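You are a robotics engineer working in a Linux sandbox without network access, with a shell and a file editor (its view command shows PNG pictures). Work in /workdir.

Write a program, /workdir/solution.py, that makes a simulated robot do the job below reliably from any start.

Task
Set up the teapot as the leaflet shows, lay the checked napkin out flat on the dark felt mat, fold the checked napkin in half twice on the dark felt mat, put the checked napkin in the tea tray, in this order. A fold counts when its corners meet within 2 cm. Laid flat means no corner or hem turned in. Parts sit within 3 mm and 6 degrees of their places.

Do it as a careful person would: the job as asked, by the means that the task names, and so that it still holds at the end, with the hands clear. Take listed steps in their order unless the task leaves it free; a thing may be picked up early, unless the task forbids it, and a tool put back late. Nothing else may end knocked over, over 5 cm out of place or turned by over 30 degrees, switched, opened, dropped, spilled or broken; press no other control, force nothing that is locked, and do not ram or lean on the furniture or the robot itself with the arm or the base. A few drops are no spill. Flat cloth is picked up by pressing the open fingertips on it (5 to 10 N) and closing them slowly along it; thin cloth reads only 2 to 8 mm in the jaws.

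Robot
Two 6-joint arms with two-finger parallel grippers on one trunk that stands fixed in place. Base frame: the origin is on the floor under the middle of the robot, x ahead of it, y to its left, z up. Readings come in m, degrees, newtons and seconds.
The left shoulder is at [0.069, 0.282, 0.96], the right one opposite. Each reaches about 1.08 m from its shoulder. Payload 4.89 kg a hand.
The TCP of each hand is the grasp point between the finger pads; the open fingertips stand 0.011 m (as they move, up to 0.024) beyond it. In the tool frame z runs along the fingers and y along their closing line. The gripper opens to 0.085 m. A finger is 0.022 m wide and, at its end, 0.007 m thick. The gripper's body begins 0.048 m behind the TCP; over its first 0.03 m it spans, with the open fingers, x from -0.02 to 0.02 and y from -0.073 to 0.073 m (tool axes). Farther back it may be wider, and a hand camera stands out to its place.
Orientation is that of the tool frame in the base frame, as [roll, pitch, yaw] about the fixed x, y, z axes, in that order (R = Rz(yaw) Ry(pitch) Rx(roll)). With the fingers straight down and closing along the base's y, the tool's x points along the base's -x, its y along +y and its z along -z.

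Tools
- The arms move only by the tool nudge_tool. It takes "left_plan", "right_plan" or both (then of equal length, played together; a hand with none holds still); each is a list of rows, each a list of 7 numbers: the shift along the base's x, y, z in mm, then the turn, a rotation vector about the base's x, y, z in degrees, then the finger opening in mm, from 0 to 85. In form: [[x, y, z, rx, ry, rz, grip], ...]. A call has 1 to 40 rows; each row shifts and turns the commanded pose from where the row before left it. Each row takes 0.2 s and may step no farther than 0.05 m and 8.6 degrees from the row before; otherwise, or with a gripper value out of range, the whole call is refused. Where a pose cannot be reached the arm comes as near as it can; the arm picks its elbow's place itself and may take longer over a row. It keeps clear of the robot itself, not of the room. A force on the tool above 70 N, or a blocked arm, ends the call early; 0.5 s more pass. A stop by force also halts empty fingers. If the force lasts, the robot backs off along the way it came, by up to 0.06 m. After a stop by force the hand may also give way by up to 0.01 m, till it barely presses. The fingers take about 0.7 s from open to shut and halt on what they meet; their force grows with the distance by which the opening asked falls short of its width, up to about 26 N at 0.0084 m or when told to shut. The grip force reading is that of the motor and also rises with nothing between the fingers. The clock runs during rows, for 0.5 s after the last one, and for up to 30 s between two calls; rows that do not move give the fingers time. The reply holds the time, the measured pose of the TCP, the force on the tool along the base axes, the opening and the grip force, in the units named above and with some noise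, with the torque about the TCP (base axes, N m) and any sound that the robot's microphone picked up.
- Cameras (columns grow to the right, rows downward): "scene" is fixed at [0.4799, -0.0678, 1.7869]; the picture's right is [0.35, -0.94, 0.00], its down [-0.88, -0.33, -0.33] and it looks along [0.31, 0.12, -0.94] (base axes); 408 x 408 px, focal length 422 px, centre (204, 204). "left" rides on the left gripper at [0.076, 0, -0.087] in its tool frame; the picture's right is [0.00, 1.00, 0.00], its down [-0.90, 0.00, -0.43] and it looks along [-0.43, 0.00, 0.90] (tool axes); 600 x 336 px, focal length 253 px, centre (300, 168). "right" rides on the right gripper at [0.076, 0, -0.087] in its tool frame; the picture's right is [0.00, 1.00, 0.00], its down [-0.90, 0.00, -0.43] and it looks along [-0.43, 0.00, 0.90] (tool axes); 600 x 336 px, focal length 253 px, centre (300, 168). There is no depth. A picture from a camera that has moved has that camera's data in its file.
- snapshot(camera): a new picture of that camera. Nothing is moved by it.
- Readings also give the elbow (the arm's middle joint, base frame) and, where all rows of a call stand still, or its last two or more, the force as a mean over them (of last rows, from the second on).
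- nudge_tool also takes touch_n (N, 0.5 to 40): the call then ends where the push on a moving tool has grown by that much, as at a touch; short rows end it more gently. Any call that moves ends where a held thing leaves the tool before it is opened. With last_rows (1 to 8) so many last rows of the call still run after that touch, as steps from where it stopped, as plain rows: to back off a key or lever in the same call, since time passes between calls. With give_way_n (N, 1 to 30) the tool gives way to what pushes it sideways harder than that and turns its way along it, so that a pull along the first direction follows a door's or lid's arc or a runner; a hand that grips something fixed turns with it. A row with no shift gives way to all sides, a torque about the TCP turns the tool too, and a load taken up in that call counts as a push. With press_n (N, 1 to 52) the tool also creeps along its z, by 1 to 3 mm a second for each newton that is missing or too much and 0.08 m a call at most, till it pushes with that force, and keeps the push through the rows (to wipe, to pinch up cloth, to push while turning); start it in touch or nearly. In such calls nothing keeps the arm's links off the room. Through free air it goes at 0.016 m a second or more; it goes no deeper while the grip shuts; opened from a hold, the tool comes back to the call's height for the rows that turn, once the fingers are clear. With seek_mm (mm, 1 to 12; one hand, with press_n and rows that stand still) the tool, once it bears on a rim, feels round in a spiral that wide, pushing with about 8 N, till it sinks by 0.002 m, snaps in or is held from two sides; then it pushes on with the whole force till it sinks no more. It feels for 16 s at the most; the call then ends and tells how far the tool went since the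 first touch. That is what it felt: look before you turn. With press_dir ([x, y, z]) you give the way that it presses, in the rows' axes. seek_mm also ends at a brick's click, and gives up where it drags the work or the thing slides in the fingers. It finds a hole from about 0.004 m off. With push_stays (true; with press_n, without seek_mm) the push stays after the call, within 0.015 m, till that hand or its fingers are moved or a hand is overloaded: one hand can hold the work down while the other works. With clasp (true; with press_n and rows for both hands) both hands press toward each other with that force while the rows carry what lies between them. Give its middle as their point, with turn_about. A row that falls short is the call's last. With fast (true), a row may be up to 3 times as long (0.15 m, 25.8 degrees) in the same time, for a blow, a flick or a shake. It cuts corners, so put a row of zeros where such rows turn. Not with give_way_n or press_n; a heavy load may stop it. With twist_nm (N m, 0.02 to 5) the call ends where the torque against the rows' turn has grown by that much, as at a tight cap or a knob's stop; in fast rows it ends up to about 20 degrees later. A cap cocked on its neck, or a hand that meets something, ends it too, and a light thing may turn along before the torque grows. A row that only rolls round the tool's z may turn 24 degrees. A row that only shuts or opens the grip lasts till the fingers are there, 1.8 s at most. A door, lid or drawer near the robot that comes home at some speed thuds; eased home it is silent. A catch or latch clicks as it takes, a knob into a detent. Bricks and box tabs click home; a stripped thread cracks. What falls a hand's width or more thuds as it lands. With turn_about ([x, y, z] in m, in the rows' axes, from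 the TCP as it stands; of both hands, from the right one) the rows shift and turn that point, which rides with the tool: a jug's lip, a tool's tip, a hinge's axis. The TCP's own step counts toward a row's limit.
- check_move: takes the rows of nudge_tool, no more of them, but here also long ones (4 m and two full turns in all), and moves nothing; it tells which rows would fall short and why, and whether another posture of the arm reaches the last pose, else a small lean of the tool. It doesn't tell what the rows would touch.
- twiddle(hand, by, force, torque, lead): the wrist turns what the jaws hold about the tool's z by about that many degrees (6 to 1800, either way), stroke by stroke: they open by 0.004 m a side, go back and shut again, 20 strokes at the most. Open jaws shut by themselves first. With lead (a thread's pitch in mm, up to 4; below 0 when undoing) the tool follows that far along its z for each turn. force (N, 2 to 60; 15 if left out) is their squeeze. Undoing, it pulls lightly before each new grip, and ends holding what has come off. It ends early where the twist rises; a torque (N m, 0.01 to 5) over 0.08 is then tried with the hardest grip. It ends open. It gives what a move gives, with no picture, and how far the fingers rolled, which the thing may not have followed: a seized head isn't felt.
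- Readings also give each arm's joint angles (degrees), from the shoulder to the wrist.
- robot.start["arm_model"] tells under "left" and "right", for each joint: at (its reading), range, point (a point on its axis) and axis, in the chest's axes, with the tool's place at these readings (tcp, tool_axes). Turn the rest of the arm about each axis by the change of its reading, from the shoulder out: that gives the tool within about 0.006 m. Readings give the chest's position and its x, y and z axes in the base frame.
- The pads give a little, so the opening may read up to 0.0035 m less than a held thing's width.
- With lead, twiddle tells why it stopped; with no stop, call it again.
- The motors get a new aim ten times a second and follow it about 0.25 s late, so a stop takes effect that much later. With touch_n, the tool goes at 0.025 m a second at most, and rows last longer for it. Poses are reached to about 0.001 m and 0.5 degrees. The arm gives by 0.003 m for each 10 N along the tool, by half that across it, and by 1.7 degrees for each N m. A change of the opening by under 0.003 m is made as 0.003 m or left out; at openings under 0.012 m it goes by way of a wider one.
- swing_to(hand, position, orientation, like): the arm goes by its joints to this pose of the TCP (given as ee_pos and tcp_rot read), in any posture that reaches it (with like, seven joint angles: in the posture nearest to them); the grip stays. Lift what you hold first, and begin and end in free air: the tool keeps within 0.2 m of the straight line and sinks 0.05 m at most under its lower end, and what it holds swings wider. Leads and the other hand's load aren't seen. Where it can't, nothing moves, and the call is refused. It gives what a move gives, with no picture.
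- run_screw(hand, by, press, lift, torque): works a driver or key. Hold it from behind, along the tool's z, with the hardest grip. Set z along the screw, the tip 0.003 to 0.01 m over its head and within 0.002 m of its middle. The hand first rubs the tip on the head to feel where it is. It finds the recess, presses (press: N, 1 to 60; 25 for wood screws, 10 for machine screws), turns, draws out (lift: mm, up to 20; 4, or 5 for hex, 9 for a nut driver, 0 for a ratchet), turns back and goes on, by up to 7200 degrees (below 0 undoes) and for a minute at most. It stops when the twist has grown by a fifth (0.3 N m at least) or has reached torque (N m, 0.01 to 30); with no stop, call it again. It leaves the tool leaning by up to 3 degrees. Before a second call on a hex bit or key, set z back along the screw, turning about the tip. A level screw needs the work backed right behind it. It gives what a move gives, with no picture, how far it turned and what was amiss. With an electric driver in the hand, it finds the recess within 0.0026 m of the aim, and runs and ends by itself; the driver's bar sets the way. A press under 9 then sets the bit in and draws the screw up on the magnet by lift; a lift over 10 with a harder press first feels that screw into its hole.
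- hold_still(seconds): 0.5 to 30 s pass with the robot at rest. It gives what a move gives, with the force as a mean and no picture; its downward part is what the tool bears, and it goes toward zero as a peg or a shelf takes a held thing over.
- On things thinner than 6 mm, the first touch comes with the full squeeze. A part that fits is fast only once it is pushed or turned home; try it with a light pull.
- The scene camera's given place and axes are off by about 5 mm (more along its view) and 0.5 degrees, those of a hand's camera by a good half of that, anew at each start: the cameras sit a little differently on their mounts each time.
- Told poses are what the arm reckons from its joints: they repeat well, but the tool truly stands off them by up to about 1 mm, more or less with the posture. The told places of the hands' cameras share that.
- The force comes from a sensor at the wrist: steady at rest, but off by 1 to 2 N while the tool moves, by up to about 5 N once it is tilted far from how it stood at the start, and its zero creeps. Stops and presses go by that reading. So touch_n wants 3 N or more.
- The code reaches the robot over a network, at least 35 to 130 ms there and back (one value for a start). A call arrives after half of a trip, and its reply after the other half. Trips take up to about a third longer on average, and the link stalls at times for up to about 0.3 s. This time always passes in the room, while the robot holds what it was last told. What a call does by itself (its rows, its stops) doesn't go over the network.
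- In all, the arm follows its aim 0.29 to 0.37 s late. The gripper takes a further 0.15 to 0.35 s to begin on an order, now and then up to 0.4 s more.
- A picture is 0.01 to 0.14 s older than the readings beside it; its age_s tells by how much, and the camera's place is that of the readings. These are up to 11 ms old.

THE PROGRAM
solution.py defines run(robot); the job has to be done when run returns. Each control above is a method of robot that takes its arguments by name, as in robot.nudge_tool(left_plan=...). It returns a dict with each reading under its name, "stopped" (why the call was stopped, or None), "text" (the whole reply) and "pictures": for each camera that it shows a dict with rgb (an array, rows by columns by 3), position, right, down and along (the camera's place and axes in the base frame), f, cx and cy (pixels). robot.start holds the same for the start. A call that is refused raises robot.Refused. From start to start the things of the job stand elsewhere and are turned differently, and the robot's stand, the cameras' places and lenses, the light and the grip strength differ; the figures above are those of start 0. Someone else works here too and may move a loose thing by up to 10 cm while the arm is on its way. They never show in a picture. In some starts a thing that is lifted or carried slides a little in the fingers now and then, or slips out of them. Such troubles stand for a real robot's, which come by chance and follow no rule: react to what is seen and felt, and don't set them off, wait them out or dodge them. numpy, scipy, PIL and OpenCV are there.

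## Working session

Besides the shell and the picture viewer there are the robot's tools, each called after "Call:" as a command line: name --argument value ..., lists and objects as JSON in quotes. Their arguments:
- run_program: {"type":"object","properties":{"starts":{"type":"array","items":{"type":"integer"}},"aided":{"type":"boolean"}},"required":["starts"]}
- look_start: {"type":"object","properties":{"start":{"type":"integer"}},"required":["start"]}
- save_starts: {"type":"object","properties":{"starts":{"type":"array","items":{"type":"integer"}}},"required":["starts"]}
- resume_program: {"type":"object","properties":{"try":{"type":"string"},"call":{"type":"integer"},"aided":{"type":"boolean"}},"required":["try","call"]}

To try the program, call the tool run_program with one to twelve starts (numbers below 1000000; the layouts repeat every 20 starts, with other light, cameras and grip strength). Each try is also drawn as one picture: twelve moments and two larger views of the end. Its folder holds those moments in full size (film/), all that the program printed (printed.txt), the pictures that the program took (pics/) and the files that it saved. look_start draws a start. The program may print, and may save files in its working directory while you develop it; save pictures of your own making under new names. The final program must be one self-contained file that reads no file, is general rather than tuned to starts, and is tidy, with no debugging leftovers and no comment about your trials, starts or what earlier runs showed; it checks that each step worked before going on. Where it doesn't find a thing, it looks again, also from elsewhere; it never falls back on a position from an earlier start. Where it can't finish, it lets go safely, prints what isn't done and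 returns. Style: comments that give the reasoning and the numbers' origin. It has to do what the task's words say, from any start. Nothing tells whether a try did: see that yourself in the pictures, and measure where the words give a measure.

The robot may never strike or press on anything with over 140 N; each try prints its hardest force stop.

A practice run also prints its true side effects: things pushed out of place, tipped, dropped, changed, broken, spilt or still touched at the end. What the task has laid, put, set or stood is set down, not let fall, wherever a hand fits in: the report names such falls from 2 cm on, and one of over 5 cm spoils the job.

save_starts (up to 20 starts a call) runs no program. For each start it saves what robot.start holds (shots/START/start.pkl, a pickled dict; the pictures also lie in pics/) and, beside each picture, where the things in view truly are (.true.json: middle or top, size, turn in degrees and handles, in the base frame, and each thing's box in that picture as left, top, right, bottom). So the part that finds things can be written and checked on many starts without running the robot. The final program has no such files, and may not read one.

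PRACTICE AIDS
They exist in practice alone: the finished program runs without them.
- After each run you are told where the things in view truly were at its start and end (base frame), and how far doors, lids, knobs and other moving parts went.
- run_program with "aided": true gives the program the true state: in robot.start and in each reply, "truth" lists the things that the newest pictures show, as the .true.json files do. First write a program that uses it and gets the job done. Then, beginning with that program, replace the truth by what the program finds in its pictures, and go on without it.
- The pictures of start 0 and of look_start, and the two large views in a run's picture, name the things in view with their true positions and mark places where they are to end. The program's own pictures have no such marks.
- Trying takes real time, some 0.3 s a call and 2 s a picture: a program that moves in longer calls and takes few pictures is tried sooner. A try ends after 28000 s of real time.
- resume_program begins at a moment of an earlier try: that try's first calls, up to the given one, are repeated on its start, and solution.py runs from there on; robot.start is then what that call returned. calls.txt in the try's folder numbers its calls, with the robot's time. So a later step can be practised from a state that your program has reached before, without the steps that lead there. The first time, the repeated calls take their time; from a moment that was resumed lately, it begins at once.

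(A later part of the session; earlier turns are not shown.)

```bash
cd /workdir/dev; ls -la; cat mk.sh; wc -l p*.py; cat p1_core.py
```

```text
total 360
drwxr-xr-x 2 agent agent  4096 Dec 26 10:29 .
drwxr-xr-x 9 agent agent  4096 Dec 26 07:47 ..
-rw-r--r-- 1 agent agent  2091 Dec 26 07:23 base0.py
-rw-r--r-- 1 agent agent  1245 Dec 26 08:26 c1.py
-rw-r--r-- 1 agent agent  1368 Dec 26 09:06 c10.py
-rw-r--r-- 1 agent agent  1326 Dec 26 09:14 c11.py
-rw-r--r-- 1 agent agent   921 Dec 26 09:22 c12.py
-rw-r--r-- 1 agent agent   860 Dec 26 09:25 c13.py
-rw-r--r-- 1 agent agent  1049 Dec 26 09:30 c14.py
-rw-r--r-- 1 agent agent  1233 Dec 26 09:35 c15.py
-rw-r--r-- 1 agent agent  1874 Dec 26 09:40 c16.py
-rw-r--r-- 1 agent agent   820 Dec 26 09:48 c17.py
-rw-r--r-- 1 agent agent  1199 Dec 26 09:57 c18.py
-rw-r--r-- 1 agent agent  1782 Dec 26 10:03 c19.py
-rw-r--r-- 1 agent agent   811 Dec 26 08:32 c2.py
-rw-r--r-- 1 agent agent  1926 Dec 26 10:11 c20.py
-rw-r--r-- 1 agent agent  1267 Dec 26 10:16 c21.py
-rw-r--r-- 1 agent agent  1641 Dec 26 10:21 c22.py
-rw-r--r-- 1 agent agent   198 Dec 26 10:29 c23.py
-rw-r--r-- 1 agent agent  1285 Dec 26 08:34 c3.py
-rw-r--r-- 1 agent agent  1520 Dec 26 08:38 c4.py
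-rw-r--r-- 1 agent agent   533 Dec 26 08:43 c5.py
-rw-r--r-- 1 agent agent  1006 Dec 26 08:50 c6.py
-rw-r--r-- 1 agent agent  1675 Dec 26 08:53 c7.py
-rw-r--r-- 1 agent agent  1789 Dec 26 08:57 c8.py
-rw-r--r-- 1 agent agent  1369 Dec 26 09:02 c9.py
-rw-r--r-- 1 agent agent  3023 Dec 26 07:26 cal0.py
-rw-r--r-- 1 agent agent  2497 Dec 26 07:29 cal1.py
-rw-r--r-- 1 agent agent  1808 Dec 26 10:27 cv.py
-rw-r--r-- 1 agent agent  5294 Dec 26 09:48 cx.py
-rw-r--r-- 1 agent agent  4390 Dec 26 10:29 dbg.py
-rw-r--r-- 1 agent agent  1032 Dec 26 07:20 e1.py
-rw-r--r-- 1 agent agent  1204 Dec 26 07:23 e2.py
-rw-r--r-- 1 agent agent  1715 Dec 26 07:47 e3.py
-rw-r--r-- 1 agent agent  1812 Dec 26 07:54 e4.py
-rw-r--r-- 1 agent agent   206 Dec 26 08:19 e5.py
-rw-r--r-- 1 agent agent   185 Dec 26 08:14 e6.py
-rw-r--r-- 1 agent agent   311 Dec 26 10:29 e7.py
-rw-r--r-- 1 agent agent  1577 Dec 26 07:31 fing.py
-rw-r--r-- 1 agent agent  2589 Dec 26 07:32 fing2.py
-rw-r--r-- 1 agent agent   836 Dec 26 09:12 g1.py
-rw-r--r-- 1 agent agent  1901 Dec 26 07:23 kin.py
-rw-r--r-- 1 agent agent  1353 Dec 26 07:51 lib.py
-rw-r--r-- 1 agent agent   472 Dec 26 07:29 m1.py
-rw-r--r-- 1 agent agent   832 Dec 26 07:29 m2.py
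-rw-r--r-- 1 agent agent  5221 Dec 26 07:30 meas.py
-rw-r--r-- 1 agent agent  2890 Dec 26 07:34 meas2.py
-rwxr-xr-x 1 agent agent   178 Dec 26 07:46 mk.sh
-rwxr-xr-x 1 agent agent   773 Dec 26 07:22 mont.py
-rw-r--r-- 1 agent agent   293 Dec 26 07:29 mount0.pkl
-rw-r--r-- 1 agent agent 21603 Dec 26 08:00 p1_core.py
-rw-r--r-- 1 agent agent 13008 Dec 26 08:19 p2_things.py
-rw-r--r-- 1 agent agent 11356 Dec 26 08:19 p3_table.py
-rw-r--r-- 1 agent agent 15759 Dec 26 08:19 p4_tea.py
-rw-r--r-- 1 agent agent  6166 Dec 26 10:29 p5_sheet.py
-rw-r--r-- 1 agent agent 21874 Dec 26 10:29 p6_napkin.py
-rw-r--r-- 1 agent agent   846 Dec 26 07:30 par0.pkl
-rw-r--r-- 1 agent agent   635 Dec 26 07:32 segs.pkl
-rw-r--r-- 1 agent agent  1840 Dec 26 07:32 side.py
-rw-r--r-- 1 agent agent  1079 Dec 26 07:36 t1.py
-rw-r--r-- 1 agent agent  1678 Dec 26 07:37 t2.py
-rw-r--r-- 1 agent agent  1313 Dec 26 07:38 t3.py
-rw-r--r-- 1 agent agent   723 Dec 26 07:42 t4.py
-rw-r--r-- 1 agent agent   445 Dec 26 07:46 t5.py
-rw-r--r-- 1 agent agent   535 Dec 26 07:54 t6.py
-rw-r--r-- 1 agent agent  2580 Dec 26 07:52 t7.py
-rw-r--r-- 1 agent agent  1172 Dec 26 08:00 t8.py
-rw-r--r-- 1 agent agent   681 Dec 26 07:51 tl.py
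#!/bin/bash
# mk.sh extra.py ... : solution.py = parts + extras
cd /workdir/dev
cat p[0-9]_*.py "$@" > ../solution.py
python -m py_compile ../solution.py && wc -l ../solution.py
  488 p1_core.py
  214 p2_things.py
  209 p3_table.py
  298 p4_tea.py
  110 p5_sheet.py
  411 p6_napkin.py
 1730 total
import itertools

import cv2
import numpy as np
from scipy import ndimage
from scipy.interpolate import CubicSpline
from scipy.spatial.transform import Rotation

MM = 0.001
UP = np.array([0.0, 0.0, 1.0])
ROW_S = 0.2                  # duration of one row of nudge_tool
OPEN = 85.0                  # widest opening, mm
TABLE = 0.74                 # a standard table's height; a first guess that the hands' cameras refine


class Stuck(Exception):
    """A step that could not be done; the message says which."""


# ---------------------------------------------------------------- geometry

def unit(v):
    v = np.asarray(v, float)
    return v / (np.linalg.norm(v, axis=-1, keepdims=True) + 1e-12)


def wrap(degrees, period=360.0):
    return (degrees + period / 2) % period - period / 2


def ramp(value, none, full):
    return np.clip((value - none) / (full - none), 0, 1)


def heading(v):
    return np.degrees(np.arctan2(v[1], v[0]))


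def toward(degrees):
    return np.array([np.cos(np.radians(degrees)), np.sin(np.radians(degrees)), 0.0])


def at(xy, z):
    return np.array([xy[0], xy[1], z], float)


def apart(a, b):
    """Distance as seen from above."""
    return float(np.hypot(a[0] - b[0], a[1] - b[1]))


def turned(degrees):
    return Rotation.from_rotvec(np.asarray(degrees, float), degrees=True).as_matrix()


def turn_of(R):
    return Rotation.from_matrix(R).as_rotvec(degrees=True)


class Pose:
    """A rigid frame: origin p and axes R (columns)."""

    def __init__(self, p, R=None):
        self.p = np.array(p, float)
        self.R = np.eye(3) if R is None else R

    def __matmul__(self, other):
        return Pose(self.out(other.p), self.R @ other.R)

    def inverse(self):
        return Pose(-self.p @ self.R, self.R.T)

    def out(self, points):
        return np.asarray(points) @ self.R.T + self.p

    def into(self, points):
        return (np.asarray(points) - self.p) @ self.R

    def moved(self, shift):
        return Pose(self.p + shift, self.R)

    def raised(self, height):
        return self.moved(height * UP)

    @property
    def yaw(self):
        return heading(self.R[:, 0])

    @property
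    def tilt(self):
        return np.degrees(np.arccos(np.clip(self.R[2, 2], -1, 1)))


def upright(p, yaw=0.0):
    return Pose(p, turned(yaw * UP))


FINGERS_DOWN = np.diag([-1.0, 1.0, -1.0])


def tool(p, yaw=0.0, lean=0.0, side=0.0):
    """Tool pose whose camera faces `yaw` and whose fingertips swing `lean` degrees that way.

    Leaning keeps the pads upright; `side` swings the fingertips to the left of `yaw`.
    """
    return Pose(p, turned(yaw * UP) @ turned([0, -lean, 0]) @ turned([side, 0, 0]) @ FINGERS_DOWN)


def yaw_and_swing(pose):
    """Splits a tool's orientation into a roll about the vertical and a swing away from it."""
    x, y, z, w = Rotation.from_matrix(pose.R @ FINGERS_DOWN).as_quat()
    yaw = wrap(2 * np.degrees(np.arctan2(z, w)))
    return yaw, turn_of(pose.R @ FINGERS_DOWN @ turned(-yaw * UP))


def between(a, b, shares):
    """Tool poses from a to b. The roll never passes 180 degrees, where the wrist has its stop."""
    (yaw_a, swing_a), (yaw_b, swing_b) = yaw_and_swing(a), yaw_and_swing(b)
    return [Pose(a.p + s * (b.p - a.p), turned(swing_a + s * (swing_b - swing_a))
                 @ turned((yaw_a + s * (yaw_b - yaw_a)) * UP) @ FINGERS_DOWN) for s in shares]


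def swept_angle(a, b):
    (yaw_a, swing_a), (yaw_b, swing_b) = yaw_and_swing(a), yaw_and_swing(b)
    return np.hypot(yaw_b - yaw_a, np.linalg.norm(swing_b - swing_a))


def tip_reach(opening):
    """How far the fingertips stand beyond the TCP: they ride on 57 mm parallel links,
    which gives the stated 11 mm when open and 24 mm when nearly shut."""
    sideways = 37.6 - (OPEN - opening) / 2
    return min(np.sqrt(57.15 ** 2 - sideways ** 2) - 32.5, 24.0) * MM


def tips_at(point, opening, yaw=0.0, lean=0.0, side=0.0):
    """Tool pose that has the middle between the fingertips at `point`."""
    pose = tool(point, yaw, lean, side)
    return pose.moved(-tip_reach(opening) * pose.R[:, 2])


# The gripper as boxes in the tool frame: (half x, inner y, outer y, from, to), in mm, with y
# counted from the pad's face and the last two from the fingertip back. Measured in the hand
# camera's pictures: pad, its backing, inner link, outer link.
FINGER_BOXES = np.array([(11, 0, 7, 0, 38), (8, 0, 13, 8, 40), (20, -4, 16, 36, 70), (18, 0, 33, 42, 75)]) * MM
BODY_BOXES = np.array([((-20, -40, -80), (20, 40, -48)),        # knuckles, as stated
                       ((-42, -45, -200), (42, 45, -78)),       # housing and wrist
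                       ((55, -24, -125), (105, 24, -72))]) * MM  # camera, with a margin


def gripper_boxes(opening):
    half, tip = opening * MM / 2, tip_reach(opening)
    boxes = []
    for x, inner, outer, start, end in FINGER_BOXES:
        boxes.append([(-x, half + inner, tip - end), (x, half + outer, tip - start)])
        boxes.append([(-x, -half - outer, tip - end), (x, -half - inner, tip - start)])
    return np.concatenate([boxes, BODY_BOXES])


def gripper_points(opening):
    """Points all over the gripper, for clearance checks."""
    grid = np.array(list(itertools.product((0, 0.5, 1), repeat=3)))
    return np.concatenate([low + grid * (high - low) for low, high in gripper_boxes(opening)])


# ---------------------------------------------------------------- pictures

# The hand camera in the tool frame; columns: right, down, along.
CAMERA = Pose([0.07645, 0.0, -0.087], np.array([[0, 1, 0], [-0.90259, 0, -0.4305], [-0.4305, 0, 0.90259]]).T)


def told_pose(picture):
    u, _, vt = np.linalg.svd(np.array([picture["right"], picture["down"], picture["along"]], float).T)
    return Pose(picture["position"], u @ vt)


class View:
    """A picture with the pose of its camera and, for a hand's camera, of the gripper in it."""

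    def __init__(self, picture, camera, gripper=None, opening=OPEN, cast=(0.0, 0.0)):
        self.rgb, self.cast = np.asarray(picture["rgb"]), cast
        self.smooth = cv2.GaussianBlur(self.rgb.astype(np.float32), (0, 0), 0.7)
        self.camera, self.gripper, self.opening = camera, gripper, opening
        self.f = picture["f"]
        self.centre = np.array([picture["cx"], picture["cy"]]) - 0.5
        self.size = np.array(self.rgb.shape[1::-1])
        self.cache = {}

    def pixel(self, points):
        q = self.camera.into(points)
        return q[..., :2] / np.maximum(q[..., 2:], 1e-3) * self.f + self.centre

    def ray(self, pixels):
        flat = (np.asarray(pixels, float) - self.centre) / self.f
        return unit(np.concatenate([flat, np.ones_like(flat[..., :1])], -1) @ self.camera.R.T)

    def on_level(self, pixels, z):
        ray = self.ray(pixels)
        return self.camera.p + ray * (z - self.camera.p[2]) / np.minimum(ray[..., 2:], -1e-3)

    def sample(self, image, pixels):
        """Values of `image` between its pixels; `pixels` has the shape (m, n, 2)."""
        pixels = np.clip(pixels, -9, 9999).astype(np.float32)
        return np.concatenate([cv2.remap(image, part[..., 0], part[..., 1], cv2.INTER_LINEAR,
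                                         borderMode=cv2.BORDER_REPLICATE)
                               for part in np.split(pixels, range(30000, len(pixels), 30000))])

    def tint(self):
        """Per pixel log(red / green) and log(blue / green), less the camera's colour cast."""
        log = np.log(self.smooth + 4)
        return log[..., 0] - log[..., 1] - self.cast[0], log[..., 2] - log[..., 1] - self.cast[1]

    def hidden(self):
        """The pixels that the hand's own fingers cover, and the picture's border."""
        if "hidden" not in self.cache:
            mask = np.pad(np.zeros(self.size[::-1] - 2, np.uint8), 1, constant_values=1)
            if self.gripper is not None:
                for box in gripper_boxes(self.opening)[:-2]:
                    corners = self.pixel(self.gripper.out(list(itertools.product(*box.T))))
                    cv2.fillConvexPoly(mask, cv2.convexHull(corners.round().astype(np.int32)), 1)
            self.cache["hidden"] = mask > 0
        return self.cache["hidden"]

    def colour(self, name):
        """0 to 1 per pixel: how well it fits the named colour; 0.5 where the fingers are.

        Tints against the felt's grey: glaze (-0.36, 0.18), amber glass (0.3, -0.45),
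        tray (0.21, -0.35), table (-0.15, -0.2), wax (0.05, -0.1).
        """
        if name not in self.cache:
            red, blue = self.tint()
            light = self.smooth.mean(2)
            if name == "blue":
                fit = ramp(blue - red, 0.12, 0.25)
            elif name == "warm":
                fit = ramp(red - blue, 0.25, 0.4)
            elif name == "green":
                fit = ramp(np.minimum(-red, -blue), 0.04, 0.1)
            elif name == "grey":
                fit = ramp(np.hypot(red, blue), 0.22, 0.13)
            elif name == "felt":  # lenient, as it is asked before the cast is known
                fit = ramp(light, 120, 95) * ramp(blue - red, 0.52, 0.4) * ramp(blue, -0.12, -0.07)
            elif name == "white":
                fit = ramp(self.smooth.min(2), 135, 175) * ramp(np.hypot(red, blue), 0.32, 0.22)
            else:  # "line": lighter than both its sides and under 12 mm wide
                width = int(self.f * 6 * MM / (self.camera.p[2] - TABLE)) * 2 + 3
                ground = cv2.morphologyEx(light, cv2.MORPH_OPEN, np.ones((width, width)))
                fit = ramp(light / (ground + 1), 1.08, 1.3) * ramp(np.abs(red - blue), 0.25, 0.15)
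            self.cache[name] = np.where(self.hidden(), 0.5, fit).astype(np.float32)
        return self.cache[name]

    def shows(self, points):
        """Which points lie in the picture and not behind the hand's own fingers."""
        pixels = self.pixel(points)
        shown = np.all((pixels > 2) & (pixels < self.size - 3), axis=-1)
        if self.gripper is not None:
            eye = self.gripper.into(self.camera.p)
            way = self.gripper.into(points) - eye + 1e-9
            for low, high in gripper_boxes(self.opening)[:-2]:
                a, b = (low - 0.7 * MM - eye) / way, (high + 0.7 * MM - eye) / way
                enters, leaves = np.minimum(a, b).max(-1), np.maximum(a, b).min(-1)
                shown &= (enters > leaves) | (enters > 1)
        return shown

    def normals(self, points, tangents):
        pixels = self.pixel(points)
        along = unit(self.pixel(points + 0.1 * MM * tangents) - pixels)
        return pixels, np.stack([-along[..., 1], along[..., 0]], -1)

    def edges_near(self, points, tangents, reach):
        """For each model edge point the colour edge nearest across it, within `reach` pixels."""
        pixels, normals = self.normals(points, tangents)
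        along = normals[:, ::-1] * [1, -1]
        steps = np.arange(-reach - 1, reach + 1.01, 0.5)
        line = pixels[:, None] + steps[:, None] * normals[:, None]
        colours = sum(self.sample(self.smooth, line + s * along[:, None]) for s in (-1.5, 0, 1.5)) / 3
        slope = np.linalg.norm(colours[:, 2:] - colours[:, :-2], axis=2)
        inner, steps = slope[:, 1:-1], steps[2:-2]
        peaks = inner * (inner >= slope[:, 2:]) * (inner >= slope[:, :-2])
        # The root keeps a strong edge nearby from drowning a weaker one in the right place.
        best = (np.sqrt(peaks) * np.exp(-0.5 * (steps / reach) ** 2)).argmax(1)
        rows = np.arange(len(best))
        a, b, c = (slope[rows, best + k] for k in range(3))
        offset = steps[best] + np.clip(0.25 * (a - c) / np.minimum(a - 2 * b + c, -1e-6), -0.5, 0.5)
        return pixels + offset[:, None] * normals, normals, peaks[rows, best] > 5.0  # grain stays under 5

    def edge_strength(self, pixels, normals, blur):
        """0 to 1: how clearly an edge runs across `normals` at `pixels`, give or take `blur` pixels."""
        if blur not in self.cache:
            gx, gy = (cv2.Sobel(self.smooth, cv2.CV_32F, *d, scale=1 / 8) for d in ((1, 0), (0, 1)))
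            tensor = np.dstack([(gx * gx).sum(2), 2 * (gx * gy).sum(2), (gy * gy).sum(2)])
            tensor /= tensor[..., :1] + tensor[..., 2:] + 10.0 ** 2  # 10 levels a pixel count half
            self.cache[blur] = cv2.GaussianBlur(tensor, (0, 0), blur)
        tensor = self.sample(self.cache[blur], pixels)
        nx, ny = normals[..., 0], normals[..., 1]
        lead = (tensor[..., 0] - tensor[..., 2]) * (nx * nx - ny * ny) + 2 * tensor[..., 1] * nx * ny
        return np.maximum(lead, 0)


def segments(ends, count):
    """Points and tangents spread over straight edges given by their ends."""
    a, b = ends[:, None, 0], ends[:, None, 1]
    points = a + (np.arange(count)[:, None] + 0.5) / count * (b - a)
    return points.reshape(-1, 3), np.repeat(unit(b - a)[:, 0], count, axis=0)


def fit_pose(view, outline, pose, spread, reaches=(4, 2.5, 1.5, 1.5), start=None):
    """Moves a model until its edges lie on the picture's.

    outline(pose) gives the visible edge points and tangents in the model's frame. `spread`
    says how far the pose may be off (3 shifts in mm, 3 turns in degrees; 0 pins it).
    Returns the pose and the share of the edge that was found within a pixel.
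    """
    spread = np.asarray(spread, float) * [MM, MM, MM, 1, 1, 1]
    free = np.flatnonzero(spread)

    def posed(x):
        change = np.zeros(6)
        change[free] = x * spread[free]
        return Pose(pose.p + change[:3], turned(change[3:]) @ pose.R)

    x, share = np.zeros(len(free)), 0.0
    if start is not None:
        x = np.r_[start.p - pose.p, turn_of(start.R @ pose.R.T)][free] / spread[free]
    for reach in reaches:
        now = posed(x)
        points, tangents = outline(now)
        if len(points) < 12:
            return now, 0.0
        edges, normals, found = view.edges_near(now.out(points), tangents @ now.R.T, reach)

        def gaps(x):
            return ((view.pixel(posed(x).out(points)) - edges) * normals).sum(1)

        gap = gaps(x)
        slope = np.stack([(gaps(x + 0.01 * e) - gap) / 0.01 for e in np.eye(len(x))], 1)
        step = np.zeros(len(x))
        for _ in range(6):
            # Neighbouring points err alike, so each counts as if it were 1.5 pixels off.
            weight = found / (1 + ((gap + slope @ step) / (reach / 3)) ** 2) / 1.5 ** 2
            step = -np.linalg.solve(slope.T @ (slope * weight[:, None]) + np.eye(len(x)), slope.T @ (weight * gap) + x)
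        x = x + step
        share = np.mean(found & (np.abs(gap + slope @ step) < 1.0))
    return posed(x), share


# Edges of the open right-hand finger in the tool frame (mm), measured with a camera that
# had been calibrated from many viewpoints. The other finger is their mirror image.
FINGER_EDGES = np.array([
    [(11.5, 48.9, -25), (11.5, 48.9, 3)], [(11.3, 44.0, -25), (11.3, 44.0, 3)],
    [(-10.8, 42.65, -25), (-10.8, 42.65, 5)], [(5, 42.2, 9.5), (-6, 42.2, 9.5)],
    [(11, 48.2, -26.7), (11, 44.6, -26.7)], [(11.2, 48.0, 7.2), (11.2, 44.0, 7.2)],
    [(17.5, 66.7, -54), (17.5, 67.9, -44.6)], [(6.4, 66.1, -32.4), (6.4, 61, -30.6)],
    [(7.9, 55.4, -22), (7.9, 55.4, -12)]]) * MM


def camera_on_tool(pictures):
    """Where a hand's camera truly sits, from the open fingers in its pictures.

    The told mount is some 3 mm off, and the parts fit with 1 mm to spare. The mean of
    several pictures keeps the fingers sharp and washes the background out.
    """
    mean = dict(pictures[0], rgb=np.mean([p["rgb"] for p in pictures], axis=0))
    view = View(mean, Pose(np.zeros(3)))
    points, tangents = segments(np.concatenate([FINGER_EDGES, FINGER_EDGES * [1, -1, 1]]), 10)
    told = CAMERA.inverse()
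    across, along = np.arange(-8, 8.1, 0.8), np.arange(-13, 13.1, 1.0)
    shifts = np.array(list(itertools.product(across, across, along))) * MM
    pixels, normals = view.normals(told.out(points) + shifts[:, None], tangents @ told.R.T)
    rough = told.moved(shifts[view.edge_strength(pixels, normals, 1.0).mean(1).argmax()])
    pose, share = fit_pose(view, lambda _: (points, tangents), rough, (3, 3, 3, 0.4, 0.4, 0.4), (2.5, 2, 1.5, 1.5))
    return pose.inverse(), share


# ---------------------------------------------------------------- the arms

class Hand:
    """One arm: its readings, what it can reach, its moves and its camera."""

    def __init__(self, rig, name):
        self.rig, self.name = rig, name
        self.side = 1 if name == "left" else -1
        self.grip = OPEN
        self.mount, self.cast = CAMERA, (0.0, 0.0)
        start = rig.reading
        # The camera's told place and the tool's differ by a steady fraction of a millimetre.
        # Everything is measured through the camera, so its version is the one to go by.
        self.bias = (told_pose(start["pictures"][name]) @ CAMERA.inverse()).p - start[name + "_ee_pos"]
        model = start["arm_model"][name]
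        point, axis = np.array(model["point"]), np.array(model["axis"])

        def span(a, b):
            return np.linalg.norm(np.cross(point[b] - point[a], axis[1]))

        self.base = point[0] + start["chest position"]
        self.upper, self.fore, self.wrist = span(1, 3), span(3, 4), abs((point[6] - point[5]) @ axis[5])
        self.inset = abs((point[5] - point[0]) @ axis[1])
        self.length = abs((model["tcp"] - point[5]) @ axis[6])

    @property
    def pose(self):
        reading = self.rig.reading
        return Pose(reading[self.name + "_ee_pos"] + self.bias,
                    Rotation.from_euler("xyz", reading[self.name + "_tcp_rot"], degrees=True).as_matrix())

    @property
    def opening(self):
        return self.rig.reading[self.name + "_grip_width"] / MM

    @property
    def force(self):
        return np.array(self.rig.reading[self.name + "_contact_force"])

    def slack(self, pose):
        """By how much the arm could stretch further at this pose; below 0 it is out of reach."""
        fingers = pose.R[:, 2]
        wrist = pose.p - self.length * fingers - self.base
        azimuth = heading(wrist) + self.side * np.degrees(np.arcsin(self.inset / max(apart(wrist, (0, 0)), 0.2)))
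        across = toward(azimuth + 90)
        stretch = np.linalg.norm(wrist - (wrist @ across) * across - self.wrist * unit(np.cross(fingers, across)))
        if abs(yaw_and_swing(pose)[0] - azimuth) > 160:  # the last joint stops at 175 degrees
            return -1.0
        return self.upper + self.fore - stretch

    def reaches(self, *poses, spare=4 * MM):
        return all(self.slack(pose) > spare for pose in poses)

    def go(self, *poses, **how):
        return self.rig.go({self: poses}, **how)

    def settle(self, pose, within=0.3 * MM):
        """A move ends up to 1 mm off; short moves after it take that out."""
        for _ in range(3):
            if np.linalg.norm(self.pose.p - pose.p) < within and swept_angle(self.pose, pose) < 0.3:
                break
            self.go(pose, speed=0.02, rest=1)

        self.rig.set_grips({self: opening})

    def picture(self):
        return self.rig.robot.snapshot(camera=self.name)["pictures"][self.name]

    def view(self, picture=None):
        picture = picture or self.picture()
        gripper = told_pose(picture) @ CAMERA.inverse()
        return View(picture, gripper @ self.mount, gripper, self.opening, self.cast)


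class Rig:
    """The robot: turns lists of tool poses into rows and keeps the newest readings."""

    def __init__(self, robot):
        self.robot, self.reading, self.cast = robot, robot.start, (0.0, 0.0)
        self.left, self.right = self.hands = Hand(self, "left"), Hand(self, "right")

    def nudge(self, plans, **options):
        """Plays rows, 40 to a call. Returns why the robot stopped early, or None."""
        for first in range(0, len(next(iter(plans.values()))), 40):
            rows = {hand.name + "_plan": np.asarray(plan, float)[first:first + 40].tolist()
                    for hand, plan in plans.items()}
            self.reading = self.robot.nudge_tool(**rows, **options)
            if self.reading["stopped"]:
                return self.reading["stopped"]
        return None

    def go(self, paths, speed=0.2, spin=35.0, rest=0, **options):
        """Takes each hand through its poses, all in step. speed: m/s, spin: degrees/s."""
        paths = {hand: [hand.pose, *poses] for hand, poses in paths.items()}
        seconds = np.max([[max(np.linalg.norm(b.p - a.p) / speed, swept_angle(a, b) / spin)
                           for a, b in zip(poses, poses[1:])] for poses in paths.values()], axis=0)
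        clock = np.r_[0, np.cumsum(seconds + 1e-6)]
        ticks = np.interp(np.linspace(0, clock[-1], int(np.ceil(clock[-1] / ROW_S)) + 1), clock, range(len(clock)))
        plans = {}
        for hand, poses in paths.items():
            legs = np.minimum(ticks.astype(int), len(poses) - 2)
            stops = [between(poses[leg], poses[leg + 1], [tick - leg])[0] for leg, tick in zip(legs, ticks)]
            plans[hand] = [[*(b.p - a.p) / MM, *turn_of(b.R @ a.R.T), hand.grip] for a, b in zip(stops, stops[1:])]
            plans[hand] += [[0] * 6 + [hand.grip]] * rest
        return self.nudge(plans, **options)

    def set_grips(self, openings):
        for hand, opening in openings.items():
            hand.grip = float(np.clip(opening, 0, OPEN))
        return self.nudge({hand: [[0] * 6 + [hand.grip]] * 2 for hand in openings})

    def scene(self):
        picture = self.robot.snapshot(camera="scene")["pictures"]["scene"]
        return View(picture, told_pose(picture), cast=self.cast)
```

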